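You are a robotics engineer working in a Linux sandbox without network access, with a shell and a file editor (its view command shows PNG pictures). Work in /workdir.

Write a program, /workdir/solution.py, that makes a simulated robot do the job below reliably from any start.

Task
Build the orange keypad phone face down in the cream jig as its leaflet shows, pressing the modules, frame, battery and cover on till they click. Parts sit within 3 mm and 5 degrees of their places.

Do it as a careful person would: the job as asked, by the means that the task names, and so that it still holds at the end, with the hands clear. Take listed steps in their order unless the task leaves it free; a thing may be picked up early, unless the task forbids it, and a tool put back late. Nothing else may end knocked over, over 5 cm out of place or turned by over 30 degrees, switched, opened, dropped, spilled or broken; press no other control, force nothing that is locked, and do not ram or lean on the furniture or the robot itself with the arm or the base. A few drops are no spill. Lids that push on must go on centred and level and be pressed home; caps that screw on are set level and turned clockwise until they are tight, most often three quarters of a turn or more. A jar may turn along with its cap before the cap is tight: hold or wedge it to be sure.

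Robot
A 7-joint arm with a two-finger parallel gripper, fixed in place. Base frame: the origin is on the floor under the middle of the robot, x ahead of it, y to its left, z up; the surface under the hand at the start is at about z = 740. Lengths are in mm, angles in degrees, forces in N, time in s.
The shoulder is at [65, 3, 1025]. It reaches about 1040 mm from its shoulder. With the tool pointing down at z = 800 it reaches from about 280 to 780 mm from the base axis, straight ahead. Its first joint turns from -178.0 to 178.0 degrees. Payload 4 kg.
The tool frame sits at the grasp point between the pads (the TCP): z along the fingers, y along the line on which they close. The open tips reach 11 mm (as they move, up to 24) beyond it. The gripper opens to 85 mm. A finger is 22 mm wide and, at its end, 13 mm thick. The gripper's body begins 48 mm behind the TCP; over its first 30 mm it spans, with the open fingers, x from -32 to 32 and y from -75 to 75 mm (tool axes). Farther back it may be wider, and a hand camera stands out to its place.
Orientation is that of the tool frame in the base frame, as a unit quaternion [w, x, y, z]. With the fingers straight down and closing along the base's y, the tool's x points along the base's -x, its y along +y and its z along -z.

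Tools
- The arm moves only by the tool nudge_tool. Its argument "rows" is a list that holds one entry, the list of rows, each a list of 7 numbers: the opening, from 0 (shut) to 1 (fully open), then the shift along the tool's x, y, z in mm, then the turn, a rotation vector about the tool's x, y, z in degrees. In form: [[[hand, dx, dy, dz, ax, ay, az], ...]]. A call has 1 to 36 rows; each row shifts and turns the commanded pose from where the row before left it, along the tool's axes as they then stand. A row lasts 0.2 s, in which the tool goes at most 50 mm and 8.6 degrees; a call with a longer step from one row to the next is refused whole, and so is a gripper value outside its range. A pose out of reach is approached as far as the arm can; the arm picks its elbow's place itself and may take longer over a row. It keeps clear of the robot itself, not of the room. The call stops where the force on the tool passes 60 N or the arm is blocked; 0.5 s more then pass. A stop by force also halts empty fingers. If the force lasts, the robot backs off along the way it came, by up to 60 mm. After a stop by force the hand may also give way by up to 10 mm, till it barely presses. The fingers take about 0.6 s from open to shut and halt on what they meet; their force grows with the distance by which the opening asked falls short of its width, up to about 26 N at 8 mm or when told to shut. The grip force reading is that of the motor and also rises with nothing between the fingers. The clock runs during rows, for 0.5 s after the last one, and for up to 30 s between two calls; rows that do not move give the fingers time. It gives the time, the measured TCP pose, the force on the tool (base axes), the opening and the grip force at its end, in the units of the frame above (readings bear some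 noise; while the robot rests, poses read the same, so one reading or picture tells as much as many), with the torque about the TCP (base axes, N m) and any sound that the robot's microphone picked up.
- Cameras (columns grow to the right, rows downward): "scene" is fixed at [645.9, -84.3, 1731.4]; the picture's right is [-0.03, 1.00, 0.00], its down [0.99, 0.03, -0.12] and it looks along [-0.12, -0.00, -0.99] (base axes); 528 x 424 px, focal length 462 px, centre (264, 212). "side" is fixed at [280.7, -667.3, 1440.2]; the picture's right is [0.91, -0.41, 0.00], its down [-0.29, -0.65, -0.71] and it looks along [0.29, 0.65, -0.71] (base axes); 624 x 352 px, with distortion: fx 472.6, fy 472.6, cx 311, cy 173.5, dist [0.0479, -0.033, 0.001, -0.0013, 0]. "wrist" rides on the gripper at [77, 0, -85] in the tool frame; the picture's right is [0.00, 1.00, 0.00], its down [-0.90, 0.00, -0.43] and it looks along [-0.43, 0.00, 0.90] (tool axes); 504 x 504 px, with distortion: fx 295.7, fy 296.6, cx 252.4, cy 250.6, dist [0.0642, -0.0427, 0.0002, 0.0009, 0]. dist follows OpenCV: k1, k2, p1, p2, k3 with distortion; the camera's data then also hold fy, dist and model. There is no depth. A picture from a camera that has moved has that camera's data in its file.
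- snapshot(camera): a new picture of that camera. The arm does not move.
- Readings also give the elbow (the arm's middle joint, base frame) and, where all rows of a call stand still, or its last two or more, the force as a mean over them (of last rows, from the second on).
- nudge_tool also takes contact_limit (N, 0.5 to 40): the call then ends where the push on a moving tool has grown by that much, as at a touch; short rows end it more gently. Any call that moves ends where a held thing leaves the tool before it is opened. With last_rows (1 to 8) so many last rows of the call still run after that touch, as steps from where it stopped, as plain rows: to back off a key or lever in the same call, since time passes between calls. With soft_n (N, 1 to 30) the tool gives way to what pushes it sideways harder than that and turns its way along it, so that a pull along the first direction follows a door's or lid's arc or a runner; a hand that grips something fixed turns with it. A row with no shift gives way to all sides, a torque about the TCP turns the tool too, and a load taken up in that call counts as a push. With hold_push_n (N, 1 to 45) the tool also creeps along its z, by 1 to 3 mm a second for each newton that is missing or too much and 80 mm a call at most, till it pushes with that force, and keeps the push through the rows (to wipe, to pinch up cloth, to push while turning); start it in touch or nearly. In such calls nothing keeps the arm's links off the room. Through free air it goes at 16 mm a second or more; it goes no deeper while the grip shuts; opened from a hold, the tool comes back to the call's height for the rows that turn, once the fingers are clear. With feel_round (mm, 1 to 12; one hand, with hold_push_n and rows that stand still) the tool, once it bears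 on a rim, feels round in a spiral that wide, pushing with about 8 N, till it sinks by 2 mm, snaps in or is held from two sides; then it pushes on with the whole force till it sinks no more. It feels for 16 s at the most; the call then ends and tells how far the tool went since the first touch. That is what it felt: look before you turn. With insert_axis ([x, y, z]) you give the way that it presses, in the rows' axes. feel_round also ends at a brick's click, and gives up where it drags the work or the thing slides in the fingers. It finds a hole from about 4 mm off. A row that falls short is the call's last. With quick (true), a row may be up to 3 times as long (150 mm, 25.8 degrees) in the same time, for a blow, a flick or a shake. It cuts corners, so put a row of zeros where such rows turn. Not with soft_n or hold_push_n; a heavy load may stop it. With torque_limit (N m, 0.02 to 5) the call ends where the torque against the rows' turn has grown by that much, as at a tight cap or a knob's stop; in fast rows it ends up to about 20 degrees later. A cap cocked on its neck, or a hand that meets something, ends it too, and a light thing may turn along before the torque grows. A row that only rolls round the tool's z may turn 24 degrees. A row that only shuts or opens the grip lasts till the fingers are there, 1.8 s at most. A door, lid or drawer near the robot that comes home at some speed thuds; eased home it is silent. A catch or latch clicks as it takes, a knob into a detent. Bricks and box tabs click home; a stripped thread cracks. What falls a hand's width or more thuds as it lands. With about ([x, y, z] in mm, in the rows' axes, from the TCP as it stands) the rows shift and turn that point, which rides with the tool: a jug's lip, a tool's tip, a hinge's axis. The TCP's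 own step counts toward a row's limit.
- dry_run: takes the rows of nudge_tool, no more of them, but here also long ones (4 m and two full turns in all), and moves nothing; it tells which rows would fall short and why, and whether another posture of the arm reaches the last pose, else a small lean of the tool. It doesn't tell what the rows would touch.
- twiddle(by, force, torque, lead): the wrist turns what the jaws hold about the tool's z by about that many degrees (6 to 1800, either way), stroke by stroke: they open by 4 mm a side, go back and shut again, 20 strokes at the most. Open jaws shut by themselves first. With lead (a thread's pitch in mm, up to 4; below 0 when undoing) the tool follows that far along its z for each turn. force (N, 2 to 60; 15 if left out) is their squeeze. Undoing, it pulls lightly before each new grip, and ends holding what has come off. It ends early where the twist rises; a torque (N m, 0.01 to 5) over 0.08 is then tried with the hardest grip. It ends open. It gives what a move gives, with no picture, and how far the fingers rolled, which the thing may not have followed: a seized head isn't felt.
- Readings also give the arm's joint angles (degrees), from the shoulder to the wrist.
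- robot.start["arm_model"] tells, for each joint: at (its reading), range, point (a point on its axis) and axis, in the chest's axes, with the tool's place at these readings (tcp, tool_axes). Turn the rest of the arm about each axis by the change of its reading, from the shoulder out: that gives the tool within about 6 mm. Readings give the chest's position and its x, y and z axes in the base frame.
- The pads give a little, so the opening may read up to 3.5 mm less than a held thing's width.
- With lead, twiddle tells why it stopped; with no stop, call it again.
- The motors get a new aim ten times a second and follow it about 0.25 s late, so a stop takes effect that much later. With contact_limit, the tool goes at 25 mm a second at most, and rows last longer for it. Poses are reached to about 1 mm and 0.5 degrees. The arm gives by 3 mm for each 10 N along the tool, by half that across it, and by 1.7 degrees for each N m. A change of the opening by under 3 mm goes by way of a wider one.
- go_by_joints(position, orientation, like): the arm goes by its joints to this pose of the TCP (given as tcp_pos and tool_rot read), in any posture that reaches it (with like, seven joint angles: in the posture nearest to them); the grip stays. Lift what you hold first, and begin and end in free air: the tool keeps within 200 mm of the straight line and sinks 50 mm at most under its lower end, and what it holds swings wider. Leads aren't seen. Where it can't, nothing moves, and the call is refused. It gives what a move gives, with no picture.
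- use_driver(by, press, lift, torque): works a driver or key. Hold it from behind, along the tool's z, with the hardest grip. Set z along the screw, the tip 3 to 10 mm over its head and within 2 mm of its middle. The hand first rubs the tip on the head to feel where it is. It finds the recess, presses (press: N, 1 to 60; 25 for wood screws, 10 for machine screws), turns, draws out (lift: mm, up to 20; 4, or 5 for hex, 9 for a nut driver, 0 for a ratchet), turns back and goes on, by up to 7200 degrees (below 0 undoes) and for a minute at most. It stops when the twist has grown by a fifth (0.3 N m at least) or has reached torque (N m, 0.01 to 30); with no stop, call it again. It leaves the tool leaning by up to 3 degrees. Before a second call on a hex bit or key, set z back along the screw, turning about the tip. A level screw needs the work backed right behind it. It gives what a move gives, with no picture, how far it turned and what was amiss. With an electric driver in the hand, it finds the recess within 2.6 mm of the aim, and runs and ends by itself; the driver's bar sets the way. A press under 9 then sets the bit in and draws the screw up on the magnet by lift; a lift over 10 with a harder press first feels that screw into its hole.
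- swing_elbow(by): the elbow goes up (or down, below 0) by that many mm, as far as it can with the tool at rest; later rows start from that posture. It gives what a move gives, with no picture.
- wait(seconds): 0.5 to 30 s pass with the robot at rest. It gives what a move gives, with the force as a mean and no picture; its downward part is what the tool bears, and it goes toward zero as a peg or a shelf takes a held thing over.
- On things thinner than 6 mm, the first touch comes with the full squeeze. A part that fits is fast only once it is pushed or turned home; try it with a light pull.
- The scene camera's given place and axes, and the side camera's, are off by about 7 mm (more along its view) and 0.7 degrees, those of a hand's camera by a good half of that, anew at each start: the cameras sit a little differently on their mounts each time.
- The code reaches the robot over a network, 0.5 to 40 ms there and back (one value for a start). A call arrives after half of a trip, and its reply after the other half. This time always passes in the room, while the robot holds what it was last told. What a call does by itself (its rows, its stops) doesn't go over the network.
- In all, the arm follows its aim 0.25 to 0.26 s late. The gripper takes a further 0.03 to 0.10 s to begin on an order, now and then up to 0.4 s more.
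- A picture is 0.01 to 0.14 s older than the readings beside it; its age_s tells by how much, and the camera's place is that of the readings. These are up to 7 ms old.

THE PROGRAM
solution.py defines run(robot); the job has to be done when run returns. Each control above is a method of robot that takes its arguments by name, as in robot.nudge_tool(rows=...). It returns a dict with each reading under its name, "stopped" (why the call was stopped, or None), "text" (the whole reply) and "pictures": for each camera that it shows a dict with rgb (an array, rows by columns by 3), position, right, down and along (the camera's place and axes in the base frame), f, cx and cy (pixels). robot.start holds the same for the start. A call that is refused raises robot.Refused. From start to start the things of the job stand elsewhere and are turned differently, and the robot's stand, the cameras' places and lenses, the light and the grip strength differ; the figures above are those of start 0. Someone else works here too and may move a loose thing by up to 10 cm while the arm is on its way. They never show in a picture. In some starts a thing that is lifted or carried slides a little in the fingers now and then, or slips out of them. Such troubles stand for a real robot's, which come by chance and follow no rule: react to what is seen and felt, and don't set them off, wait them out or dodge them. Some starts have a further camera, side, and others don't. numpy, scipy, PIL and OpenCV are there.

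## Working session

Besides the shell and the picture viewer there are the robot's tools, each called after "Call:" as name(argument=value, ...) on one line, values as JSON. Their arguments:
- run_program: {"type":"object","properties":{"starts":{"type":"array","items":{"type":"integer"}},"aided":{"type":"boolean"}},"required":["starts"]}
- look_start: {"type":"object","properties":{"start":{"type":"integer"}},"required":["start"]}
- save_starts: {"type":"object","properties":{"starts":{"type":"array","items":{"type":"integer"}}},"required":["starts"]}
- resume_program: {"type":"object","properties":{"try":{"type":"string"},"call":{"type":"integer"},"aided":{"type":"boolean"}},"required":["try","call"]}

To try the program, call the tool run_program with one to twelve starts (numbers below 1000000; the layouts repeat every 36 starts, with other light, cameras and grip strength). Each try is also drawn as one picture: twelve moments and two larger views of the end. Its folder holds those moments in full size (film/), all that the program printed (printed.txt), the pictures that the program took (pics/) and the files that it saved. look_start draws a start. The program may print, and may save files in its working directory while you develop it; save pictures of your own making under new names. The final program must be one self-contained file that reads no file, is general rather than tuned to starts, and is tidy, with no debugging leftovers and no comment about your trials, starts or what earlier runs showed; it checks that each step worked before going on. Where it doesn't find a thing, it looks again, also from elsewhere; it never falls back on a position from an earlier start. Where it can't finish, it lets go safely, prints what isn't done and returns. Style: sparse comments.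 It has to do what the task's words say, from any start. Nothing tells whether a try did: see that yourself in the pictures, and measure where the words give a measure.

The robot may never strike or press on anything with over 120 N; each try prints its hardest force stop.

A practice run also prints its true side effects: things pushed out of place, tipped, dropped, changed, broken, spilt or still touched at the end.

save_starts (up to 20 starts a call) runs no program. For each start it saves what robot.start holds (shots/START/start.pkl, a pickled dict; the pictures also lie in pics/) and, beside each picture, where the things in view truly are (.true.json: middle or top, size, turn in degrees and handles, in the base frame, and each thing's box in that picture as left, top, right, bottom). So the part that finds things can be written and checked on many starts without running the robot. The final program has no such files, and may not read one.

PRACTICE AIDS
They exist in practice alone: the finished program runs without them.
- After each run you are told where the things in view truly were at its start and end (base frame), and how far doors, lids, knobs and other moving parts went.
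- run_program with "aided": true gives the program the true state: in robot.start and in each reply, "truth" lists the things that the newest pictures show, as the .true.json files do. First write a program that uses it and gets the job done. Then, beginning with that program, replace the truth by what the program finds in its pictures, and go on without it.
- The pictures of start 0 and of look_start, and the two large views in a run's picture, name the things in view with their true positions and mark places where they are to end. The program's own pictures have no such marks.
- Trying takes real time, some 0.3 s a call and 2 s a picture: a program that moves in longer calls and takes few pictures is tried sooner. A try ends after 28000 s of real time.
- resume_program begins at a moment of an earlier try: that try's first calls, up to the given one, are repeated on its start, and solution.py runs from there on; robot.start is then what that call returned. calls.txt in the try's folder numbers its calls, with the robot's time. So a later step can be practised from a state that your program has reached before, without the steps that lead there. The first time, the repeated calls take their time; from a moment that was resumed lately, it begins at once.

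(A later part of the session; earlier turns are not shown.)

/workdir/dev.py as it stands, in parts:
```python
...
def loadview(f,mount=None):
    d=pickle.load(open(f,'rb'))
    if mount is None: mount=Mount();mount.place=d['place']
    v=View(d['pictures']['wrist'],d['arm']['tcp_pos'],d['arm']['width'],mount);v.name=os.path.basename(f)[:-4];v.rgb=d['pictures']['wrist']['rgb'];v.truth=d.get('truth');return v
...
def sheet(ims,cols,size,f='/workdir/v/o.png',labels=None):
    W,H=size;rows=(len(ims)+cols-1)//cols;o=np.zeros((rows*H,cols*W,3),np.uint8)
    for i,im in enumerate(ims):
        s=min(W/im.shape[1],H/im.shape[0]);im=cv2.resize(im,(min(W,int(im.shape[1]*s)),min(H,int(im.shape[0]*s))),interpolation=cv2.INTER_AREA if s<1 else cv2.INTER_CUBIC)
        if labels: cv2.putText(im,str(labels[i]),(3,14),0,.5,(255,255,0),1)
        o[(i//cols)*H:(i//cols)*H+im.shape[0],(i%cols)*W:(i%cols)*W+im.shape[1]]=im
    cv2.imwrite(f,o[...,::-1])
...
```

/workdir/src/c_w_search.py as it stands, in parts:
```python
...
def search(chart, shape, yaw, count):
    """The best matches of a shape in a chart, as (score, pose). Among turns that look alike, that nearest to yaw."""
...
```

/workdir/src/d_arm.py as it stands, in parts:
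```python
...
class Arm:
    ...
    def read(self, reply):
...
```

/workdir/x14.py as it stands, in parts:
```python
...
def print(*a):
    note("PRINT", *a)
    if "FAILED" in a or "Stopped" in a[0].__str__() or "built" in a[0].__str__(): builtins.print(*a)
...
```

```bash
cd /workdir && f=runs/038_start146/log.txt; awk '/== board/,0' $f | grep -v stereo | cut -c1-170 | head -120
```

```text
 416 p059 == board
 422 p061   measured board 0 (588.47 149.04 752.10 | 0.0 0.0 -93.11) 0.78 0.77 0 False
 422 p061   located board False (588.47 149.04 752.10 | 0.0 0.0 -93.11)
 422 p061   grip (0, 0.0, 0.0, -1.2, 50.6, 0.0, 0.0) True cost 2.0 bite 2.2
 425 p062   before (-0.01 0.10 0.00 | 0.0 0.0 -0.01) 0.79
 429 p062   shut 50.3 [0.07 0.13 0.05] [ 0.08  0.04 -0.44]
 433 p062   DROP board 6 0.0
 433 p062 PRINT dropped
 441 p064   measured board 0 (591.55 146.09 752.10 | 0.0 0.0 -92.85) 0.81 0.75 0 False
 441 p064   located board False (591.55 146.09 752.10 | 0.0 0.0 -92.85)
 441 p064   TRUE [591.0, 146.0, 754.0] -93.0 0 [752.0, 755.0]
 441 p064   grip (0, 0.0, 0.0, -1.2, 50.6, 0.0, 0.0) True cost 2.0 bite 2.2
 444 p065   before (0.04 0.01 0.00 | 0.0 0.0 -0.05) 0.81
 449 p065   shut 50.8 [-0.02 -0.17  0.23] [-0.23  0.48  0.26]
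 452 p065     ! ['stopped in row 9: the held thing left the tool; the commanded pose is now the measured one'] stopped in row 9: the held thing left the tool; the command
 452 p065 PRINT the arm stopped: stopped in row 9: the held thing left the tool; the commanded pose is now the measured one
 461 p067   measured board 0 (594.71 108.31 746.41 | 0.4 14.4 -88.20) 0.84 0.65 0 False
 461 p067   located board False (594.71 108.31 746.41 | 0.4 14.4 -88.20)
 461 p067   TRUE [595.0, 108.0, 748.0] -88.0 15 [740.0, 756.0]
 461 p067   grip (0, -5.5, 26.6, 0.2, 39.5, 0.0, -3.0) False cost 17.4 bite 1.0
 464 p068   before (0.02 -0.06 0.00 | 0.0 0.0 0.01) 0.73
 467 p068     ! ["stopped in row 4: the force on the tool changed by as much as was asked; the commanded pose now lies on the row's line, as far along as the tool got"] s
 467 p068   sound True [-0.5  0.1  0.2] 775.1
 470 p068     ! ["stopped in row 5: the force on the tool changed by as much as was asked; the commanded pose now lies on the row's line, as far along as the tool got"] s
 470 p068   sound True [-0.2  0.6  1. ] 775.3
 473 p068   shut 36.6 [0.1  0.27 0.57] [ 0.13 -0.71 -2.23]
 476 p068 PRINT the grip on the board missed
 484 p070   measured board 0 (594.72 108.17 746.55 | 0.5 14.7 -88.20) 0.84 0.62 0 False
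 484 p070   located board False (594.72 108.17 746.55 | 0.5 14.7 -88.20)
 484 p070   TRUE [595.0, 108.0, 748.0] -88.0 15 [740.0, 756.0]
 487 p071   tray moved (0.45 -0.31 0.00 | 0.0 0.0 0.22) 0.74
 487 p071   grip (0, -5.5, 26.6, 0.2, 39.5, 0.0, -3.0) False cost 23.4 bite 1.0
 490 p072   before (-0.28 0.02 0.00 | 0.0 -0.0 -0.00) 0.72
 494 p072     ! ["stopped in row 2: the force on the tool changed by as much as was asked; the commanded pose now lies on the row's line, as far along as the tool got"] s
 494 p072   sound True [0.1 1.2 0.4] 775.1
 497 p072     ! ["stopped in row 7: the force on the tool changed by as much as was asked; the commanded pose now lies on the row's line, as far along as the tool got"] s
 497 p072   sound True [-0.3  0.7 -0.5] 774.7
 500 p072   shut 36.9 [-0.25 -0.69  1.2 ] [ 0.25 -1.02 -1.66]
 503 p072 PRINT the grip on the board missed
 511 p074   measured board 0 (595.08 108.87 746.59 | 0.4 14.7 -89.12) 0.85 0.63 0 False
 511 p074   located board False (595.08 108.87 746.59 | 0.4 14.7 -89.12)
 511 p074   TRUE [595.0, 108.0, 748.0] -89.0 15 [740.0, 756.0]
 514 p075   tray moved (-0.07 -0.07 0.00 | 0.0 0.0 -0.06) 0.75
 514 p075   grip (0, -5.5, 26.6, 0.2, 39.5, 0.0, -3.0) False cost 29.4 bite 1.0
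 514 p075   shove [-14.    -0.22   0.  ] (669.97 109.67 769.80 | -0.0 0.0 0.88) 38.2 37.7
 517 p075   sound False [-0.4  0.6  0.5] 769.1
 519 p075   shoved 18.3 None
 528 p077   measured board 0 (582.12 108.13 746.02 | 0.1 14.4 -89.62) 0.86 0.64 0 False
 528 p077   located board False (582.12 108.13 746.02 | 0.1 14.4 -89.62)
 528 p077   TRUE [582.0, 107.0, 748.0] -90.0 15 [740.0, 756.0]
 531 p078   tray moved (0.18 0.16 0.00 | 0.0 0.0 0.05) 0.68
 531 p078   grip (0, -5.5, 26.6, 0.2, 39.5, 0.0, -3.0) False cost 41.7 bite 0.4
 531 p078   shove [-14.    -0.09   0.  ] (657.02 108.32 769.80 | -0.0 -0.0 0.38) 38.3 37.7
 534 p078   sound False [ 0.2 -1.5  1.2] 768.7
 536 p078   shoved 19.1 None
 545 p080   measured board 0 (568.20 108.03 746.36 | 0.6 14.2 -89.74) 0.87 0.67 0 False
 545 p080   located board False (568.20 108.03 746.36 | 0.6 14.2 -89.74)
 545 p080   TRUE [568.0, 107.0, 748.0] -90.0 14 [740.0, 756.0]
 548 p081   tray moved (0.14 -0.00 0.00 | 0.0 0.0 0.01) 0.75
 548 p081   grip (0, -5.5, 26.6, 0.2, 39.5, 0.0, -3.0) False cost 41.4 bite 1.0
 551 p082   before (0.01 0.36 0.00 | -0.0 -0.0 -0.05) 0.7
 558 p082     ! ["stopped in row 3: the force on the tool changed by as much as was asked; the commanded pose now lies on the row's line, as far along as the tool got"] s
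 558 p082   sound True [ 0.  -0.6  0.4] 776.9
 561 p082     ! ["stopped in row 11: the force on the tool changed by as much as was asked; the commanded pose now lies on the row's line, as far along as the tool got"] 
 561 p082   sound True [-0.2  0.4  1. ] 774.9
 564 p082   shut 36.2 [0.24 0.08 0.85] [ 0.7  -0.78 -1.54]
 567 p082 PRINT the grip on the board missed
 575 p084   measured board 0 (568.11 108.00 746.23 | 0.3 14.3 -89.68) 0.86 0.65 0 False
 575 p084   located board False (568.11 108.00 746.23 | 0.3 14.3 -89.68)
 575 p084   TRUE [568.0, 107.0, 748.0] -90.0 14 [740.0, 756.0]
 578 p085   tray moved (-0.19 -0.00 0.00 | 0.0 0.0 0.01) 0.78
 578 p085   grip (0, 0.0, -20.0, -1.2, 50.6, 0.0, 0.0) False cost 47.8 bite 0.0
 578 p085   shove [14.    0.08  0.  ] (493.21 107.32 769.80 | -0.0 -0.0 0.32) 47.3 37.7
 581 p085   sound False [ 0.9 -0.3 -0.3] 768.4
 583 p085     ! ["stopped in row 5: the force on the tool changed by as much as was asked; the commanded pose now lies on the row's line, as far along as the tool got"] s
 583 p085   shoved 8.5 stopped in row 5: the force on the tool changed by as much as was asked; the commanded pose now lies on the row's line, as far along as the tool go
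 592 p087   measured board 0 (575.72 108.10 746.12 | 0.6 13.9 -89.72) 0.87 0.65 0 False
 592 p087   located board False (575.72 108.10 746.12 | 0.6 13.9 -89.72)
 592 p087   TRUE [576.0, 107.0, 748.0] -90.0 14 [740.0, 756.0]
 595 p088   tray moved (-0.22 0.64 0.00 | 0.0 0.0 0.05) 0.82
 595 p088   grip (0, 0.0, -38.0, -1.2, 50.6, 0.0, 0.0) False cost 48.9 bite 0.0
 595 p088   shove [-14.    -0.07   0.  ] (650.61 108.11 769.80 | -0.0 -0.0 0.28) 38.4 37.8
 598 p088   sound False [-0.1  0.  -0.4] 769.2
 600 p088   shoved 19.3 None
 609 p090   measured board 0 (561.85 108.03 746.11 | 0.3 14.5 -89.76) 0.87 0.68 0 False
 609 p090   located board False (561.85 108.03 746.11 | 0.3 14.5 -89.76)
 609 p090   TRUE [562.0, 107.0, 748.0] -90.0 14 [740.0, 756.0]
 612 p091   tray moved (0.36 0.13 0.00 | 0.0 0.0 -0.01) 0.64
 612 p091   grip (0, 0.0, 0.0, -1.2, 50.6, 0.0, 0.0) False cost 46.9 bite 0.0
 615 p092   before (-0.09 -0.26 0.00 | 0.0 -0.0 -0.10) 0.81
 620 p092     ! ["stopped in row 17: the force on the tool changed by as much as was asked; the commanded pose now lies on the row's line, as far along as the tool got"] 
 620 p092   sound True [-0.6  1.   0.5] 767.9
 623 p092     ! ["stopped in row 5: the force on the tool changed by as much as was asked; the commanded pose now lies on the row's line, as far along as the tool got"] s
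 623 p092   sound True [-0.6  0.6  0.6] 768.6
 626 p092   shut 47.6 [ 0.14 -0.97  1.55] [-0.06 -0.16  1.59]
 629 p092 PRINT the grip on the board missed
 637 p094   measured board 0 (561.82 108.00 746.13 | 0.2 14.1 -89.71) 0.86 0.66 0 False
 637 p094   located board False (561.82 108.00 746.13 | 0.2 14.1 -89.71)
 637 p094   TRUE [562.0, 107.0, 748.0] -90.0 14 [740.0, 756.0]
 640 p095   tray moved (-0.18 -0.32 0.00 | 0.0 0.0 -0.04) 0.59
 640 p095   grip (0, -5.5, 26.6, 0.2, 39.5, 0.0, -3.0) False cost 51.5 bite 0.6
 640 p095   shove [14.    0.07  0.  ] (486.92 107.35 769.80 | -0.0 0.0 0.29) 60.9 37.7
 643 p095   sound False [ 0.1  1.  -0.4] 768.3
 645 p095   shoved 19.1 None
 654 p097   measured board 0 (577.02 108.18 746.28 | 0.6 13.9 -89.78) 0.85 0.64 0 False
 654 p097   located board False (577.02 108.18 746.28 | 0.6 13.9 -89.78)
 654 p097   TRUE [577.0, 108.0, 748.0] -90.0 14 [740.0, 756.0]
 657 p098   tray moved (-0.17 0.05 0.00 | 0.0 0.0 0.00) 0.76
 657 p098   grip (0, 0.0, 38.0, -1.2, 50.6, 0.0, 0.0) False cost 51.9 bite 0.0
 657 p098   shove [-14.    -0.05   0.  ] (651.91 108.09 769.80 | -0.0 -0.0 0.22) 38.3 37.8
 660 p098   sound False [ 0.  -0.4  0.5] 768.9
 662 p098   shoved 19.1 None
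 671 p100   measured board 0 (563.30 108.10 745.96 | 0.1 13.9 -89.69) 0.89 0.67 0 False
 671 p100   located board False (563.30 108.10 745.96 | 0.1 13.9 -89.69)
 671 p100   TRUE [563.0, 107.0, 748.0] -90.0 14 [740.0, 756.0]
 674 p101   tray moved (0.13 0.25 0.00 | 0.0 0.0 0.03) 0.75
 674 p101   grip (0, 0.0, 0.0, -4.3, 50.6, 0.0, -7.0) False cost 52.4 bite 0.0
 677 p102   before (0.01 -0.30 0.00 | 0.0 0.0 -0.11) 0.75
 682 p102     ! ["stopped in row 17: the force on the tool changed by as much as was asked; the commanded pose now lies on the row's line, as far along as the tool got"] 
 682 p102   sound True [-0.4 -0.4 -0.1] 766.4
```

```bash
cd /workdir && grep -n "stock\|tray \[" runs/038_start146/log.txt | cut -c1-900; cat > t.py <<'E'
from dev import *
ims=[loadview(f'runs/038_start146/{n:03d}.pkl').rgb for n in (66,67,68,71)]
ims+=[loadview(f'runs/038_start157/{n:03d}.pkl').rgb for n in (193,197)]
sheet(ims,3,(504,504))
E
python t.py
```

```text
13:  32 p010 tray [('(710.54 -119.50 740.00 | 0.0 0.0 -84.23)', 0.73), ('(710.54 -119.50 740.00 | 0.0 0.0 -84.23)', 0.73), ('(710.54 -119.50 740.00 | 0.0 0.0 -84.23)', 0.73)] ['(709.85 -119.82 740.00 | 0.0 0.0 -84.19)', '(709.46 -120.14 740.00 | 0.0 0.0 -84.26)', '(709.37 -120.14 740.00 | 0.0 0.0 -84.27)']
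14:  32 p010 tray [('(669.86 192.17 740.00 | 0.0 0.0 -91.48)', 0.54), ('(669.86 192.17 740.00 | 0.0 0.0 -91.48)', 0.55), ('(669.86 192.17 740.00 | 0.0 0.0 -91.49)', 0.54)] ['(670.51 192.29 740.00 | 0.0 0.0 -90.67)', '(669.60 191.94 740.00 | 0.0 0.0 -91.37)', '(669.71 192.13 740.00 | 0.0 0.0 -91.17)']
17:  32 p010 stock {'keypad': '(611.29 -89.65 751.83 | 0.0 0.0 -81.19)', 'display': '(618.94 -169.44 752.00 | 0.0 0.0 -88.26)', 'battery': '(703.41 -160.94 752.17 | 0.0 0.0 -80.27)', 'cover': '(748.78 145.51 752.00 | 0.0 0.0 -91.17)', 'housing': '(591.04 238.22 752.00 | 0.0 0.0 -90.67)', 'board': '(588.55 148.87 752.00 | 0.0 0.0 -93.37)', 'speaker': '(685.65 -82.65 752.00 | 0.0 0.0 -83.01)', 'lamp': '(784.52 -164.46 752.00 | 0.0 0.0 -83.01)', 'camera': '(779.46 -113.48 752.00 | 0.0 0.0 -77.64)', 'earpiece': '(743.54 -61.47 752.00 | 0.0 0.0 -77.21)', 'buzzer': '(793.54 -55.86 752.00 | 0.0 0.0 -87.04)', 'jig': '(665.19 34.89 740.00 | 0.0 0.0 -90.05)', 'frame': '(759.58 266.11 750.87 | -9.8 0.1 -1.08)'}
```

View /workdir/v/o.png

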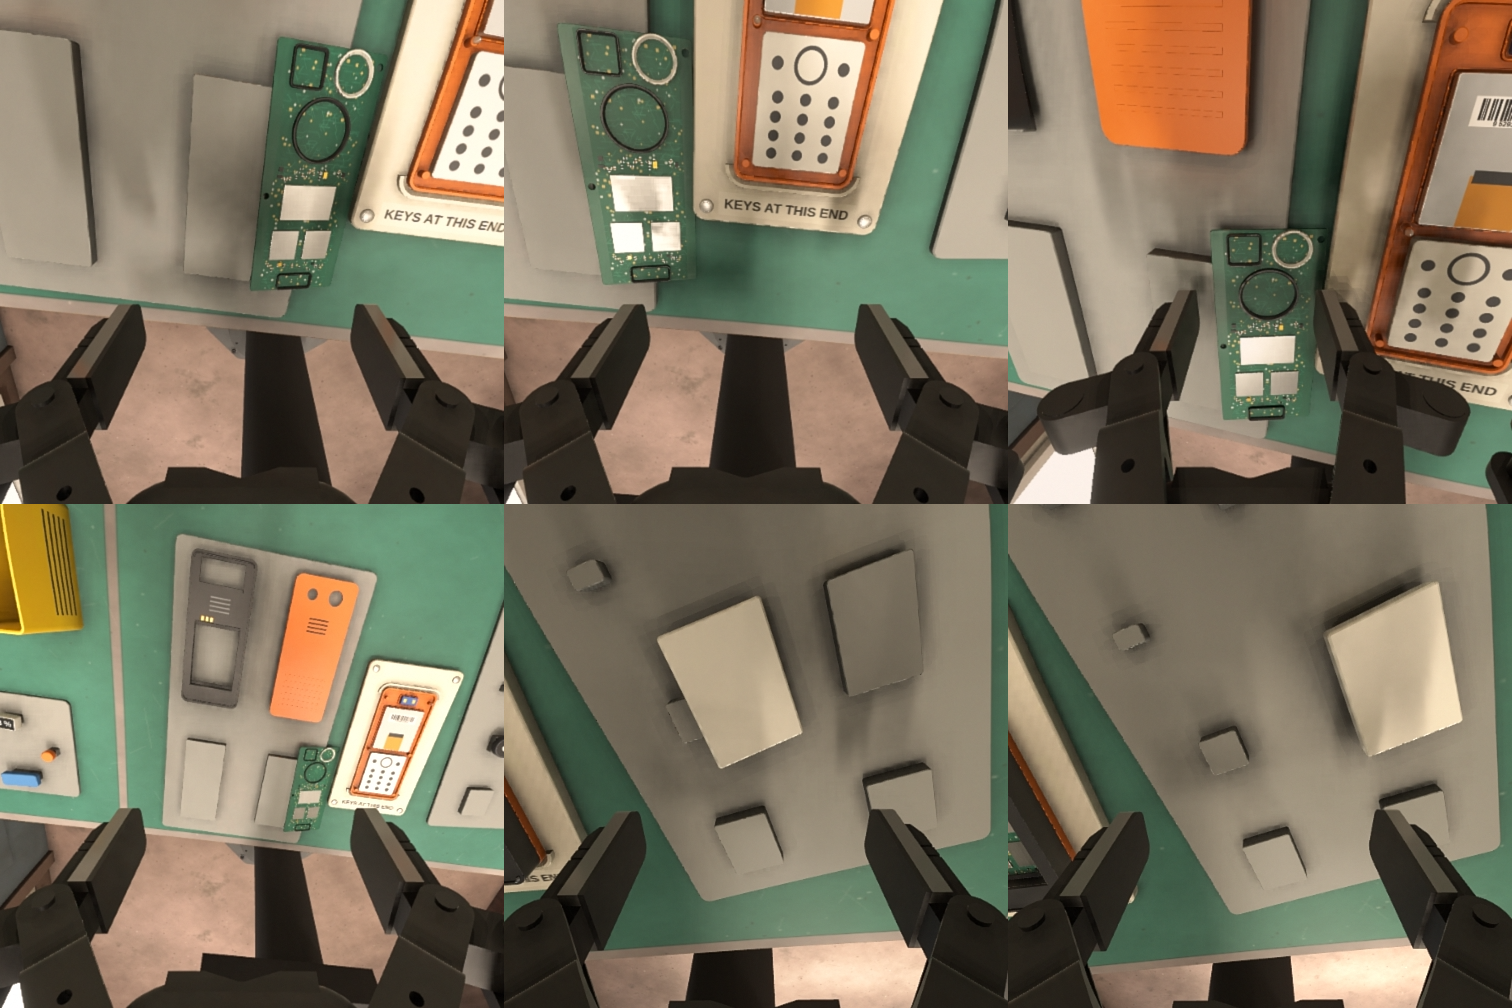

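```bash
cd /workdir && cat > t.py <<'E'
import glob,re,collections
real=collections.defaultdict(list);har=collections.defaultdict(list);starts=0;plain=0;pl=collections.Counter()
for f in sorted(glob.glob('runs/*/log.txt')):
    L=open(f).read().splitlines();part='frame0';isH=any('DROP' in l for l in L)
    if not isH and any('== cover' in l for l in L): plain+=1
    for i,l in enumerate(L):
        if ' == ' in l: part=l.split()[-1]
        if 'PRINT' in l and 'left the tool' in l:
            nxt=[x for x in L[i:i+40] if ' located ' in x][:1]
            m=re.search(r'located (\w+) (\w+)? ?\((.*)\)',nxt[0]) if nxt else None
            real[part].append((f[5:17],m.group(2),m.group(3)) if m else (f[5:17],None,None))
            if not isH: pl[part]+=1
        if 'DROP' in l:
            nxt=[x for x in L[i:i+60] if ' TRUE ' in x][:1]
            if nxt:
                m=re.search(r'\] (\S+) (\d+) \[',nxt[0])
                if m: har[part].append(int(m.group(2)))
print('plain',plain,dict(pl))
for k,v in har.items(): print(k,len(v),'flipped',sum(t>60 for t in v))
for k in ('housing','board','cover','battery','keypad','display'):
    print(k)
    for x in real[k]: print('   ',x)
E
python t.py; cat x14.py
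```

```text
plain 47 {'board': 3, 'frame0': 5, 'housing': 3, 'frame': 2, 'buzzer': 2, 'battery': 3, 'display': 7, 'cover': 2, 'camera': 1}
housing 32 flipped 0
keypad 8 flipped 0
display 8 flipped 0
earpiece 8 flipped 2
board 52 flipped 0
speaker 5 flipped 2
buzzer 5 flipped 1
camera 4 flipped 1
lamp 5 flipped 1
frame 21 flipped 0
battery 5 flipped 1
cover 32 flipped 0
housing
    ('022_start4/l', None, None)
    ('033_start35/', 'False', '563.17 42.91 746.12 | -0.2 -12.6 -91.54')
    ('033_start35/', 'False', '564.89 -15.77 748.31 | -0.3 0.8 -90.11')
    ('036_start33/', 'False', '530.94 214.48 754.19 | 0.1 -3.4 -81.89')
    ('037_start110', 'False', '658.48 72.10 749.93 | -1.7 0.0 -93.46')
    ('037_start115', 'False', '633.39 89.65 755.41 | 0.4 3.5 -88.74')
board
    ('017_start2/l', None, None)
    ('025_start58/', None, None)
    ('033_start6/l', 'False', '498.04 143.29 752.20 | 0.0 0.0 -91.21')
    ('035_start33/', 'False', '539.82 147.06 750.94 | 0.0 15.2 -81.07')
    ('035_start33/', 'False', '554.20 93.30 745.65 | -0.1 -11.9 -88.39')
    ('035_start35/', 'False', '542.93 136.22 751.90 | 0.0 0.0 -89.82')
    ('035_start7/l', 'False', '652.59 34.35 747.50 | -0.1 -16.9 -89.13')
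    ('036_start12/', 'False', '504.17 127.94 752.00 | 0.0 0.0 -88.21')
    ('037_start115', 'False', '610.30 103.98 752.00 | 0.0 0.0 -87.32')
    ('038_start142', 'False', '528.28 70.80 744.81 | 0.8 9.1 -81.12')
    ('038_start142', 'False', '527.59 69.79 744.06 | 0.3 8.8 -81.75')
    ('038_start146', 'False', '594.71 108.31 746.41 | 0.4 14.4 -88.20')
cover
    ('028_start53/', 'False', '645.33 -13.09 755.28 | 0.1 -31.3 -90.51')
    ('033_start35/', 'False', '623.53 66.01 741.15 | 0.0 -2.0 -89.31')
    ('033_start6/l', 'False', '492.41 210.50 752.20 | 0.0 0.0 -89.21')
    ('037_start72/', 'False', '641.04 -22.13 743.86 | -0.3 4.7 -85.72')
battery
    ('025_start58/', None, None)
    ('025_start62/', None, None)
    ('028_start59/', 'False', '600.87 -38.65 740.10 | 0.0 0.0 -88.49')
    ('038_start157', 'False', '651.78 -164.18 752.20 | 0.0 0.0 161.84')
    ('038_start157', 'False', '620.72 -56.56 745.20 | 0.0 0.0 -83.62')
keypad
display
    ('025_start59/', None, None)
    ('025_start64/', None, None)
    ('028_start55/', 'False', '604.46 -182.48 750.65 | -0.5 13.7 -92.80')
    ('028_start59/', 'False', '636.80 19.26 752.11 | -2.1 -3.5 -66.40')
    ('028_start59/', 'False', '599.74 -38.78 740.10 | 0.0 0.0 -90.98')
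    ('028_start62/', 'False', '576.51 -150.28 748.32 | -0.6 -12.2 -93.19')
    ('028_start62/', 'False', '534.45 -166.44 749.89 | 14.6 9.9 -117.26')
    ('030_start35/', 'False', '478.27 -240.67 752.10 | 0.0 0.0 -98.99')
NAMES={'front housing':'housing','rubber keypad':'keypad','display module':'display','earpiece':'earpiece','main board':'board','round loudspeaker':'speaker','camera block':'camera','torch lamp':'lamp','buzzer motor':'buzzer','middle frame':'frame','block battery':'battery','battery cover':'cover'}
PLAN = dict(housing=0, keypad=0, display=0, board=5)
_np = note_picture
def note_picture(bench, reply):
    _np(bench, reply); _D["truth"] = reply.get("truth")
class Dropped(Exception): pass
class Dropper(Builder):
    left = 0
    def locate(self, name):
        T = super().locate(name)
        t = [x for x in _D["truth"] or [] if NAMES.get(x["name"]) == name]
        if t and name in self.handled: note("  TRUE", t[0]["centre"], t[0]["yaw"], t[0]["tilt"], t[0]["foot_top_z"])
        return T
    def travel(self, target):
        name = self.held
        if not name or self.phone is None or not self.left or not self.grip.final: return super().travel(target)
        arm = self.arm
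        ends = arm.aim, target
        level = max(self.clear_height(between(*ends, share)) for share in np.linspace(0, 1, 9))
        P = [arm.aim, *[raised(tool, level) for tool in ends], target]
        rows = sum([arm.steps(a, b, 25) for a, b in zip(P, P[1:])], [])
        d = np.cumsum([np.linalg.norm(r[:3]) for r in rows])
        Q = [arm.aim]
        for r in rows: Q.append(Q[-1] @ pose(*r))
        side = np.array([abs(apply(inv(self.phone), q[:3, 3])[0]) for q in Q[1:]])
        k = max(0, int(np.argmin(abs(side - self.rng.uniform(40, 70)))) - 1)
        if k + 4 > 36: return super().travel(target)
        h = hand_for(self.grip.width + 3.5)
        rows = [[arm.hand if i < k else h, *map(float, r)] for i, r in enumerate((rows + [STILL] * 4)[:k + 4])]
        self.left -= 1
        arm.read(self.robot.nudge_tool(rows=[rows])); arm.aim = arm.pose.copy(); arm.hand = 0.0
        arm.read(self.robot.nudge_tool(rows=[[[0.0, 0, 0, -10, 0, 0, 0]] + [[0.0, *STILL]] * 2])); arm.aim = arm.pose.copy()
        note("  DROP", name, k, arm.opening)
        raise Dropped()
    def fit_part(self, name):
        if name not in PLAN: raise Dropped()
        self.left = PLAN[name]
        while True:
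            try:
                return super().fit_part(name)
            except Dropped:
                self.let_go()
            except Unfinished as why:
                print("FAILED", why)
                if name in ("housing", "frame"): raise
                raise Dropped()
    def build(self):
        self.arm.face_forward(); self.take_stock(); self.tidy_frame(); self.find_seat()
        for name in PARTS:
            note("==", name)
            try: self.fit_part(name); self.fitted.append(name)
            except Dropped: pass
def print(*a):
    note("PRINT", *a)
    if "FAILED" in a or "Stopped" in a[0].__str__() or "built" in a[0].__str__(): builtins.print(*a)
def run(robot):
    b = Dropper(robot)
    b.rng = np.random.default_rng(int(robot.start['pictures']['wrist']['rgb'].sum()))
    try:
        b.build(); print("built")
    except (Mishap, Unfinished, robot.Refused) as why:
        print(f"Stopped: {why}")
    b.stand_clear()
```

```bash
cd /workdir && cat > t.py <<'E'
import glob,re
for f in sorted(glob.glob('runs/03[4-8]*/log.txt')):
    L=open(f).read().splitlines();part=''
    for i,l in enumerate(L):
        if ' == ' in l: part=l.split()[-1]
        if ' located ' in l: loc=l.split('located')[1]
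        if '  grip (' in l and part in('board',) and 'False' in l:
            s=[]
            for x in L[i+1:i+14]:
                if ' located ' in x or ' shove ' in x: break
                if ' sound ' in x: s.append(x.split()[3][0])
                if ' shut ' in x: s.append(re.sub(r'\s+',' ',x.split('shut')[1]))
                if 'PRINT' in x: s.append(x.split('PRINT')[1][-22:])
                if ' down ' in x: s.append('OK')
            if s: print(f[5:17],re.sub(r'.*\((.*)\)',r'\1',loc),l.split('grip')[1].replace('False cost',''),*s)
E
python t.py | cut -c1-210
```

```text
035_start33/ 551.99 96.08 747.11 | 0.0 -5.1 -86.94  (0, 0.0, 26.6, 1.2, 28.4, 0.0, 0.0)  15.0 bite 1.2 T T  27.8 [0.21 0.05 1.29] [1.45 0.51 0.48] OK
035_start33/ 540.66 152.56 752.10 | 0.0 0.0 -82.39  (0, 0.0, 54.0, -1.2, 50.6, 4.0, 0.0)  8.1 bite 3.0  40.6 [-0.54 1.46 4.11] [ 1.11 -1.79 -4.43] ip on the board missed
035_start33/ 540.45 150.80 752.25 | 0.3 15.3 -81.01  (0, 0.0, 0.0, -4.5, 50.6, 0.0, -7.5)  10.9 bite 1.6 F  49.3 [-0.11 -0.19 0.1 ] [-0.07 0.49 -0.38]  the board slipped out s now the measured one
035_start33/ 492.61 122.67 746.70 | 0.4 14.4 -80.42  (0, 0.0, -38.0, -7.4, 50.6, 0.0, -14.0)  14.1 bite 1.6 T T  47.1 [ 0. -0.83 2.69] [ 0.8 -2.07 -1.03] ip on the board missed
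035_start33/ 493.17 123.83 747.13 | 0.1 14.7 -83.36  (0, 0.0, -54.0, -7.8, 50.6, 0.0, -15.0)  15.3 bite 2.0 T T  44.2 [-0.28 0.42 1.92] [-1.14 -1.26 -1.85] ip on the board missed
035_start33/ 480.35 114.44 745.28 | 0.1 9.5 -82.11  (0, 0.0, -38.0, -5.2, 50.6, -8.0, -9.0)  17.0 bite 2.0 F  41.7 [-0.17 0.56 2.58] [ 0.54 -1.12 -3.25] ip on the board missed
035_start33/ 480.72 112.77 744.61 | 0.3 9.3 -81.67  (0, 0.0, 26.6, 1.2, 28.4, 0.0, 0.0)  19.5 bite 1.4 T T  28.0 [ 0.45 -0.55 1.71] [ 0.61 0.19 -0.1 ] OK
035_start33/ 554.25 92.97 745.48 | -0.2 -11.9 -88.76  (0, 0.0, 26.6, 1.2, 28.4, 0.0, 0.0)  15.0 bite 1.2 T T  28.3 [ 0.03 -0.18 1.39] [-0.07 0.15 -0.1 ] s now the measured one
035_start33/ 554.20 93.30 745.65 | -0.1 -11.9 -88.39  (0, 0.0, 26.6, 1.2, 28.4, 0.0, 0.0)  21.0 bite 1.2 F  26.4 [0.17 0.25 0.26] [ 0.39 1.22 -1.41] ip on the board missed
035_start33/ 624.80 104.14 744.65 | -0.1 -9.5 -88.34  (0, 0.0, 54.0, -5.6, 50.6, 0.0, 10.0)  18.9 bite 1.0 T T  49.2 [-0.14 0.58 1.94] [1.31 0.29 0.38]  the board slipped out
035_start33/ 626.11 102.53 745.00 | 0.1 -11.5 -88.72  (0, 0.0, 54.0, -6.1, 50.6, 0.0, 11.0)  21.8 bite 1.4 F  48.8 [-0.2 -0.15 0.25] [-0.15 -0.71 -0.35] OK
035_start35/ 543.92 137.05 751.90 | 0.0 0.0 -90.54  (0, 0.0, 54.0, -1.2, 50.6, 4.0, 0.0)  8.1 bite 3.0  50.5 [-0.81 1.83 1.08] [-0.73 -1.25 -0.84]  the board slipped out s now the measured one
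035_start35/ 542.93 136.22 751.90 | 0.0 0.0 -89.82  (0, 0.0, 38.0, -1.2, 50.6, 4.0, 0.0)  7.3 bite 3.0  50.7 [0.12 1.74 1.33] [ 0.3 -1.37 -0.87] OK
035_start35/ 556.47 41.35 745.56 | 0.1 -13.1 -89.67  (0, 0.0, 26.6, 1.2, 28.4, 0.0, 0.0)  13.5 bite 1.4 T T  28.0 [-0.04 0.25 1.21] [-0.77 0.04 -0.41] OK
035_start35/ 543.13 136.15 751.90 | 0.0 0.0 -89.61  (0, 0.0, 38.0, -1.2, 50.6, 4.0, 0.0)  7.3 bite 3.0  50.8 [-0.45 1.48 0.53] [-0.04 -1.23 -0.6 ] OK
035_start35/ 555.59 42.70 745.48 | -0.1 -12.3 -87.53  (0, 0.0, 26.6, 1.2, 28.4, 0.0, 0.0)  15.0 bite 1.2 T T  28.2 [-0.45 0.6 1.65] [ 0.36 0.85 -0.23] OK
035_start6/l 498.17 134.97 752.10 | 0.0 0.0 -91.56  (0, 0.0, -54.0, -1.2, 50.6, 8.0, 0.0)  9.7 bite 2.8  50.5 [ 0.05 -0.11 0.16] [-0.55 0.19 -0.43] OK
035_start7/l 652.65 34.77 747.32 | -0.1 -16.8 -89.12  (0, 0.0, 26.6, 1.2, 28.4, 0.0, 0.0)  13.5 bite 1.4 T T  27.6 [-0.21 0.24 1.82] [-0.43 0.49 0.06] s now the measured one
035_start7/l 652.59 34.35 747.50 | -0.1 -16.9 -89.13  (0, 0.0, 26.6, 1.2, 28.4, 0.0, 0.0)  21.0 bite 1.2 T T  26.4 [0.14 0.38 1.88] [-0.08 -0.86 -1.04] ip on the board missed
035_start7/l 679.40 39.76 746.40 | -1.1 -13.0 -85.06  (0, 0.0, -20.0, -1.2, 50.6, 0.0, 0.0)  29.6 bite 0.0 T F  47.3 [ 0.04 -0.08 0.3 ] [0.41 0.7 0.83] ip on the board missed
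035_start7/l 679.45 39.84 746.42 | -1.0 -13.3 -85.11  (0, 0.0, -38.0, -1.2, 50.6, 0.0, 0.0)  30.4 bite 0.0 T F  47.5 [-0.07 0.22 0.55] [-0.02 0.96 1.35] ip on the board missed
035_start7/l 665.99 38.86 746.79 | -0.7 -13.2 -85.46  (0, 0.0, 38.0, -1.2, 50.6, 0.0, 0.0)  30.8 bite 0.0 T F  47.2 [ 0.09 -0.09 0.09] [ 0.28 -0.13 0.9 ] ip on the board missed
035_start7/l 666.01 39.05 746.69 | -0.8 -13.5 -85.45  (0, 0.0, 0.0, -4.1, 50.6, 0.0, 6.5)  32.2 bite 0.0 T T  47.9 [ 0.15 -0.56 2.27] [ 0.87 1.17 -3.67] ip on the board missed
035_start7/l 677.32 39.97 746.73 | -0.5 -13.1 -85.33  (0, 0.0, 26.6, 1.2, 28.4, 0.0, 0.0)  31.5 bite 1.4 T T  26.2 [0.09 0.82 1.23] [ 0.35 1.11 -0.98] ip on the board missed
035_start7/l 677.20 38.95 746.50 | -0.9 -13.3 -85.65  (0, 0.0, 54.0, -1.2, 50.6, 0.0, 0.0)  31.9 bite 0.0 T T  47.6 [-0.45 0.27 1.67] [-1.5 0.05 1.38] ip on the board missed
035_start7/l 690.69 41.44 746.14 | -0.5 -14.3 -85.27  (0, 0.0, -38.0, -4.3, 50.6, 0.0, 7.0)  34.5 bite 0.0 T T  48.3 [ 0.42 -0.76 2.32] [-0.6 0.54 -3.48] ip on the board missed
035_start7/l 690.94 40.98 746.81 | -0.1 -14.0 -85.28  (0, 0.0, -54.0, -4.3, 50.6, 0.0, 7.0)  34.9 bite 0.0 T F  47.6 [ 0.54 -0.36 0.82] [0.69 0.13 0.3 ] ip on the board missed
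035_start7/l 677.93 40.00 746.46 | -0.8 -13.8 -85.47  (0, 0.0, 38.0, -4.3, 50.6, 0.0, 7.0)  34.6 bite 0.0 T T  47.3 [ 0.31 -0.94 1.87] [-0.26 -0.51 -0.3 ] ip on the board missed
035_start7/l 678.41 39.93 746.45 | -0.9 -13.1 -85.26  (0, 0.0, 20.0, -6.9, 50.6, 0.0, 13.0)  37.5 bite 0.0 F  47.3 [-0.05 -0.08 0.01] [-0.27 -0.11 -0.35] ip on the board missed
035_start7/l 692.96 41.54 746.25 | -0.4 -14.5 -85.36  (0, 0.0, 26.6, 1.2, 28.4, 0.0, 0.0)  39.0 bite 1.2 T T  26.0 [-0.21 0.51 1.25] [ 0.09 0.95 -1.58] ip on the board missed rd could not be fitted
036_start1/l 545.63 180.46 752.10 | 0.0 0.0 -86.29  (0, 0.0, 54.0, -1.2, 50.6, 4.0, 0.0)  8.1 bite 3.0  50.8 [-1.13 1.71 1.58] [ 0.26 -1.45 -0.77] OK
036_start1/l 545.46 179.17 752.10 | 0.0 0.0 -85.61  (0, 0.0, -54.0, -1.2, 50.6, 8.0, 0.0)  9.7 bite 2.8  50.6 [-0.13 -0.06 0.14] [ 0.12 -0.53 -0.03] OK
036_start1/l 544.94 181.70 752.10 | 0.0 0.0 -85.65  (0, 0.0, 20.0, -1.2, 50.6, 4.0, 0.0)  6.4 bite 3.0  50.3 [-0.28 -0.33 1.49] [-0.36 -0.13 -0.32] OK
036_start1/l 544.64 180.07 752.10 | 0.0 0.0 -86.07  (0, 0.0, -54.0, -1.2, 50.6, 8.0, 0.0)  9.7 bite 2.8  50.4 [-0.15 -0.15 0.2 ] [ 0.22 -0.12 -0.42] OK
036_start12/ 525.73 75.78 742.68 | 0.0 5.8 -87.60  (0, 0.0, 26.6, 1.2, 28.4, 0.0, 0.0)  17.0 bite 1.2 T T  28.0 [-0.26 0.24 1.89] [ 0.02 1.07 -0.14] OK
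036_start12/ 517.40 92.93 744.47 | -0.2 8.9 -88.81  (0, 0.0, 26.6, 1.2, 28.4, 0.0, 0.0)  17.0 bite 1.2 T T  28.1 [ 0.01 -0.01 1.96] [-0.44 0.75 -0.02] s now the measured one
036_start12/ 504.17 127.94 752.00 | 0.0 0.0 -88.21  (0, 0.0, 54.0, -1.2, 50.6, 4.0, 0.0)  8.1 bite 3.0  50.6 [ 0. -0.02 0.13] [0.07 0.1 0.11] OK
036_start12/ 518.97 92.20 744.17 | -0.3 8.8 -88.82  (0, 0.0, 26.6, 1.2, 28.4, 0.0, 0.0)  17.0 bite 1.2 T T  28.0 [-0.31 -0.13 1.51] [-1.29 0.62 -0.34] OK
036_start12/ 510.03 97.59 745.66 | -0.3 13.7 -86.97  (0, 0.0, 26.6, 1.2, 28.4, 0.0, 0.0)  17.0 bite 1.2 T T  25.7 [ 0.11 -0.61 1.86] [-0.78 -2.69 -2.09] ip on the board missed
036_start12/ 509.52 99.17 746.32 | 0.3 14.5 -85.22  (0, 0.0, 26.6, 1.2, 28.4, 0.0, 0.0)  21.5 bite 1.4 T T  27.9 [ 0.28 -0.3 1.25] [-0.98 0.24 -0.32] OK
036_start12/ 518.37 85.01 743.59 | -0.2 7.2 -90.28  (0, 0.0, 26.6, 1.2, 28.4, 0.0, 0.0)  17.0 bite 1.2 T T  27.9 [-0.28 -0.33 1.69] [-0.02 0.44 -0.32] OK
036_start33/ 544.02 128.47 746.57 | 0.3 14.7 -81.21  (0, -5.5, 26.6, 0.2, 39.5, 0.0, -3.0)  14.0 bite 1.4 T T  39.2 [-0.22 -0.38 1.64] [ 0.52 -1.43 0.54] OK
036_start33/ 539.72 151.80 752.00 | 0.0 0.0 -77.45  (0, 0.0, -54.0, -1.2, 50.6, -4.0, 0.0)  8.1 bite 3.0  41.4 [-0.65 2.3 4.8 ] [ 0.99 -0.98 -3.27] ip on the board missed
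036_start33/ 541.29 151.22 752.11 | 1.1 15.0 -77.04  (0, 0.0, 0.0, -1.2, 50.6, -1.0, 0.0)  9.9 bite 1.6 F  50.3 [-0.29 -1.07 0.95] [-0.41 -0.36 -0.06] OK
036_start33/ 539.92 149.89 751.81 | -0.2 14.9 -82.03  (0, 0.0, 0.0, -1.2, 50.6, 0.0, 0.0)  12.6 bite 1.2 T F  51.0 [-0.36 -2.56 0.47] [-1.22 1.34 2.1 ] OK
036_start33/ 544.45 124.45 744.88 | 0.1 9.9 -80.93  (0, 0.0, 26.6, 1.2, 28.4, 0.0, 0.0)  15.5 bite 1.4 T T  27.8 [ 0.29 -0.46 1.46] [0.02 0.55 0.26] OK
036_start33/ 546.81 134.41 748.46 | -3.2 11.3 -97.18  (0, 0.0, 0.0, -1.2, 50.6, 3.0, 0.0)  5.9 bite 2.6 F  51.0 [-0.05 0.15 0.24] [-1.37 1.02 0.27] OK
036_start7/l 626.36 61.91 745.10 | 0.0 0.0 -85.54  (0, 0.0, 26.6, 1.2, 28.4, 0.0, 0.0)  17.0 bite 1.2 T T  25.5 [ 0.11 -0.08 0.62] [ 0.67 -0.02 -2.39] ip on the board missed
036_start7/l 626.23 62.52 744.89 | 0.0 10.3 -85.56  (0, 0.0, 26.6, 1.2, 28.4, 0.0, 0.0)  21.5 bite 1.4 T T  27.9 [ 0.07 -0.2 1.61] [ 0.35 0.03 -0.36] OK
036_start7/l 618.04 90.90 752.10 | 0.0 0.0 -88.02  (0, 0.0, 54.0, -1.2, 50.6, 4.0, 0.0)  8.1 bite 3.0  50.1 [-0.14 0.05 -0.03] [0.72 0.2 0.36] OK
036_start7/l 618.45 88.52 752.10 | 0.0 0.0 -88.31  (0, 0.0, 54.0, -1.2, 50.6, 4.0, 0.0)  8.1 bite 3.0  50.5 [-0.06 0.07 0.87] [ 0.49 0.49 -0.16] OK
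036_start7/l 629.52 61.31 746.51 | -0.0 -4.3 -83.36  (0, 5.5, 26.6, 0.2, 39.5, 0.0, 3.0)  14.0 bite 1.4 T T  36.6 [-0.01 -0.22 0.74] [ 0.59 0.01 -2.16] ip on the board missed
036_start7/l 629.40 61.74 746.66 | -0.0 -4.3 -83.17  (0, 5.5, 26.6, 0.2, 39.5, 0.0, 3.0)  20.0 bite 1.4 T T  36.9 [ 0.1 -0.34 0.73] [ 0.54 0.25 -1.61] ip on the board missed
036_start7/l 629.44 61.81 746.26 | -0.2 -4.2 -83.08  (0, 5.5, 26.6, 0.2, 39.5, 0.0, 3.0)  29.4 bite 1.0 T T  36.8 [ 0.19 -0.42 0.58] [-1.5 0.31 -1.71] ip on the board missed
036_start7/l 629.31 61.89 746.41 | -0.1 -4.2 -83.05  (0, 5.5, 26.6, 0.2, 39.5, 0.0, 3.0)  33.6 bite 1.2 T T  36.9 [ 0.2 -0.67 0.98] [ 0.12 0.08 -1.94] ip on the board missed
036_start7/l 629.33 62.04 746.50 | 0.0 -4.2 -82.98  (0, 5.5, 26.6, 0.2, 39.5, 0.0, 3.0)  38.0 bite 1.4 T T  37.8 [0.18 0.04 1. ] [ 0.31 0.39 -1.67]  the board slipped out
036_start7/l 628.89 61.94 746.28 | -0.1 -4.1 -83.07  (0, 5.5, 26.6, 0.2, 39.5, 0.0, 3.0)  45.7 bite 1.2 T T  36.7 [-0.09 -0.09 0.85] [-0.01 0. -1.92] ip on the board missed
036_start7/l 642.56 64.20 746.44 | -0.4 -3.4 -80.98  (0, 0.0, 38.0, -1.2, 50.6, 0.0, 0.0)  47.7 bite 0.0 F  49.6 [-0.64 0.01 1.19] [-0.34 0.67 0.61] OK
036_start7/l 616.37 89.95 751.76 | -0.1 15.1 -85.79  (0, 0.0, 54.0, -7.8, 50.6, 0.0, -15.0)  13.8 bite 1.8 T T  47.8 [-0.25 -1.08 1.92] [-0.29 -0.84 -0.36] ip on the board missed
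036_start7/l 615.38 92.01 752.10 | 0.0 0.0 -84.74  (0, 0.0, 38.0, -1.2, 50.6, -12.0, 0.0)  11.0 bite 2.8  50.3 [-0.34 -0.03 1.85] [ 0.08 0.85 -1.04] OK
037_start115 610.30 103.98 752.00 | 0.0 0.0 -87.32  (0, 0.0, -20.0, -1.2, 50.6, 4.0, 0.0)  6.4 bite 3.0  51.0 [ 0.08 -0.11 0.03] [-0.05 -0.08 -0.1 ] OK
038_start142 528.35 70.42 744.68 | 0.6 8.8 -81.61  (0, 0.0, 26.6, 1.2, 28.4, 0.0, 0.0)  17.0 bite 1.2 T T  28.5 [-0.07 -0.59 1.36] [-0.47 -0.68 -0.44] s now the measured one
038_start142 528.28 70.80 744.81 | 0.8 9.1 -81.12  (0, 0.0, 54.0, -3.2, 50.6, -1.0, -4.5)  14.9 bite 1.4 T F  50.2 [-0.07 0.05 1.14] [ 0.37 -0.41 0.52] s now the measured one
038_start142 543.14 70.25 744.57 | 0.8 8.6 -81.35  (0, 0.0, 38.0, -3.2, 50.6, -1.0, -4.5)  19.4 bite 0.8 T F  49.7 [-0.23 0.66 1.01] [ 0.04 -1.62 0.69] OK
038_start146 594.71 108.31 746.41 | 0.4 14.4 -88.20  (0, -5.5, 26.6, 0.2, 39.5, 0.0, -3.0)  17.4 bite 1.0 T T  36.6 [0.1 0.27 0.57] [ 0.13 -0.71 -2.23] ip on the board missed
038_start146 594.72 108.17 746.55 | 0.5 14.7 -88.20  (0, -5.5, 26.6, 0.2, 39.5, 0.0, -3.0)  23.4 bite 1.0 T T  36.9 [-0.25 -0.69 1.2 ] [ 0.25 -1.02 -1.66] ip on the board missed
038_start146 568.20 108.03 746.36 | 0.6 14.2 -89.74  (0, -5.5, 26.6, 0.2, 39.5, 0.0, -3.0)  41.4 bite 1.0 T T  36.2 [0.24 0.08 0.85] [ 0.7 -0.78 -1.54] ip on the board missed
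038_start146 561.85 108.03 746.11 | 0.3 14.5 -89.76  (0, 0.0, 0.0, -1.2, 50.6, 0.0, 0.0)  46.9 bite 0.0 T T  47.6 [ 0.14 -0.97 1.55] [-0.06 -0.16 1.59] ip on the board missed
038_start146 563.30 108.10 745.96 | 0.1 13.9 -89.69  (0, 0.0, 0.0, -4.3, 50.6, 0.0, -7.0)  52.4 bite 0.0 T T  48.2 [-0.21 0.94 2.4 ] [-0.52 0.44 0.23] ip on the board missed
038_start146 561.50 107.88 746.36 | 0.6 14.3 -89.61  (0, -5.5, 26.6, 0.2, 39.5, 0.0, -3.0)  53.4 bite 1.0  along as the tool got
038_start146 560.55 107.88 746.43 | 0.4 14.2 -89.58  (0, 0.0, 20.0, -1.2, 50.6, 8.0, 0.0)  53.8 bite 0.0 T T  47.5 [-0.2 -0.34 1.16] [-0.63 -0.48 -1.2 ] ip on the board missed
038_start159 583.73 126.63 750.72 | 5.1 13.1 -71.62  (0, 0.0, 0.0, -1.2, 50.6, 4.0, 0.0)  7.7 bite 2.2 T F  50.9 [-0.17 -0.3 0.33] [ 2.83 -0.7 0.32] OK
```

```bash
cd /workdir && cat x13.py | head -50; sed -n 448,466p runs/038_start146/calls.txt | cut -c1-150; grep -n "calibrated\|touch\|base housing\|located jig\|located frame\|located cover" runs/038_start146/log.txt | cut -c1-220 | head -20
```

```text
def run(robot):
    b = Builder(robot); arm = b.arm
    def truth(tag, name="main board"):
        r = robot.snapshot(camera="wrist")
        t = [t for t in r["truth"] if t["name"] == name]
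        note(tag, t and (t[0]["centre"], t[0]["yaw"], t[0]["tilt"], t[0]["foot_top_z"]), "open", arm.opening, arm.reply["grasp_force"])
    arm.face_forward(); b.take_stock(); b.tidy_frame(); b.find_seat()
    J = b.where["jig"]; spot = J[:3, 3] + (150, 0, 0)
    for opening in (50, 28):
        for roll in (0, 5, 10, 20, 35, -10):
            g = Grip(0, 0, 0, 0, opening, 0, roll)
            tool = pose(*spot[:2], b.table, rz=-90) @ g.tool
            arm.hand = hand_for(opening)
            b.travel(shifted(tool, dz=4 + (opening / 2 + 13) * math.sin(math.radians(abs(roll)))))
            arm.nudge(arm.steps(arm.aim, shifted(arm.aim, dz=-14), pace=0.5), contact_limit=1.5)
            arm.nudge([STILL] * 5)
            r = tilt_of(arm.pose @ DOWNWARD)
            note("== roll", opening, roll, round(r, 2), arm.opening, "tips", round(arm.tips - b.table, 2), "t", round((arm.tips - b.table + 0.25) / max(math.sin(math.radians(r)), 1e-3) - arm.opening / 2, 1), arm.force)
            arm.move(shifted(arm.aim, dz=10))
    for _ in range(3):
        try:
            b.locate("board"); b.pick("board", b.choose_grip("board", True, []))
            over = pose(*spot[:2], b.table + 1.5, rz=-90) @ inv(b.hold)
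            b.travel(shifted(over, dz=10)); arm.push(2, calls=4); arm.ease(); b.release(); break
        except Mishap as e:
            note(e); b.let_go()
    for force in (1.5, 5):
      for y, z, w in ((0, 0, 50.6), (-38, 0, 50.6), (-54, 0, 50.6), (26.6, 1.2, 28.4), (-6.9, 1.2, 27.8), (-30.4, 1.2, 33.8)):
        T = b.locate("board"); note("== grip", force, y, w)
        tool = T @ Grip(0, 0, y, z, w, 0).tool
        arm.hand = hand_for(w + 6.5)
        b.travel(shifted(tool, dz=6)); arm.settle(shifted(tool, dz=5), (0.7, 0.7, 1))
        arm.sound(8, 0.3)
        arm.push(force, calls=1)
        note("  tilt", S(arm.pose @ DOWNWARD), round(arm.tips - b.table - z, 2), arm.reply["torque"])
        for o in (3.3, 0.1, -3.1):
            arm.hand = hand_for(w + o)
            arm.nudge([STILL] * 4, hold_push_n=force)
            note("  o", o, round(arm.opening - w, 1), arm.reply["grasp_force"], round(arm.tips - b.table - z, 2), arm.force)
        arm.move(shifted(arm.aim, dz=10), pace=1.5)
        try: arm.move(shifted(arm.aim, 0, 25, 0), shifted(arm.aim, 0, 0, 0), pace=20)
        except Mishap as e: note(e)
        truth("  shaken")
        try: arm.move(shifted(arm.aim, dz=-8), pace=1.5)
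        except Mishap as e: note(e)
        arm.set_opening(w - 9); note("  full", round(arm.opening - w, 1))
        arm.set_opening(w, w + 8); arm.withdraw(15)
    b.stand_clear()
448 767.8 s nudge_tool
449 770.1 s nudge_tool
450 771.3 s nudge_tool
451 772.6 s nudge_tool
452 774.9 s nudge_tool
453 776.5 s nudge_tool
454 777.8 s nudge_tool
455 780.8 s nudge_tool
456 781.9 s nudge_tool
457 782.9 s wait
458 783.0 s snapshot
459 785.8 s nudge_tool
460 786.9 s wait
461 786.9 s snapshot
462 793.1 s nudge_tool
463 794.1 s wait
464 794.1 s snapshot
465 795.3 s nudge_tool
466 796.0 s nudge_tool
4:  32 p010 calibrated [ 2.57  0.24 -1.31] [ 0.42 -0.34  0.14] 0.94 11 ['(611.29 -89.65 751.83 | 0.0 0.0 -81.19)', '(618.94 -169.44 752.00 | 0.0 0.0 -88.26)', '(703.41 -160.94 752.17 | 0.0 0.0 -80.27)']
22:  38 p012   located frame False (759.48 266.36 750.67 | -9.7 -0.3 -0.81)
34:  57 p015   located frame False (758.96 268.53 750.28 | -9.5 -0.3 -0.96)
46:  85 p018   located frame False (752.33 235.56 748.40 | -3.2 -0.6 -91.25)
49:  91 p020   located jig False (665.21 34.84 740.00 | 0.0 0.0 -90.02)
51:  96 p021   touch 0.1
74: 149 p029   base housing (0.16 0.21 0.00 | 0.0 0.0 0.33) 0.92
97: 205 p037   base housing (-0.20 -0.29 0.00 | 0.0 0.0 -0.13) 0.97
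100: 215 p038   base housing (-0.00 0.37 0.00 | 0.0 0.0 -0.02) 0.97
123: 308 p046   base housing (0.12 -0.27 0.00 | 0.0 0.0 0.00) 0.97
126: 318 p047   base housing (-0.37 -0.07 0.00 | 0.0 0.0 0.08) 0.93
170: 406 p058   base housing (-0.01 -0.28 0.00 | 0.0 0.0 -0.18) 0.96
173: 416 p059   base housing (0.01 0.28 0.00 | 0.0 0.0 0.02) 0.94
```

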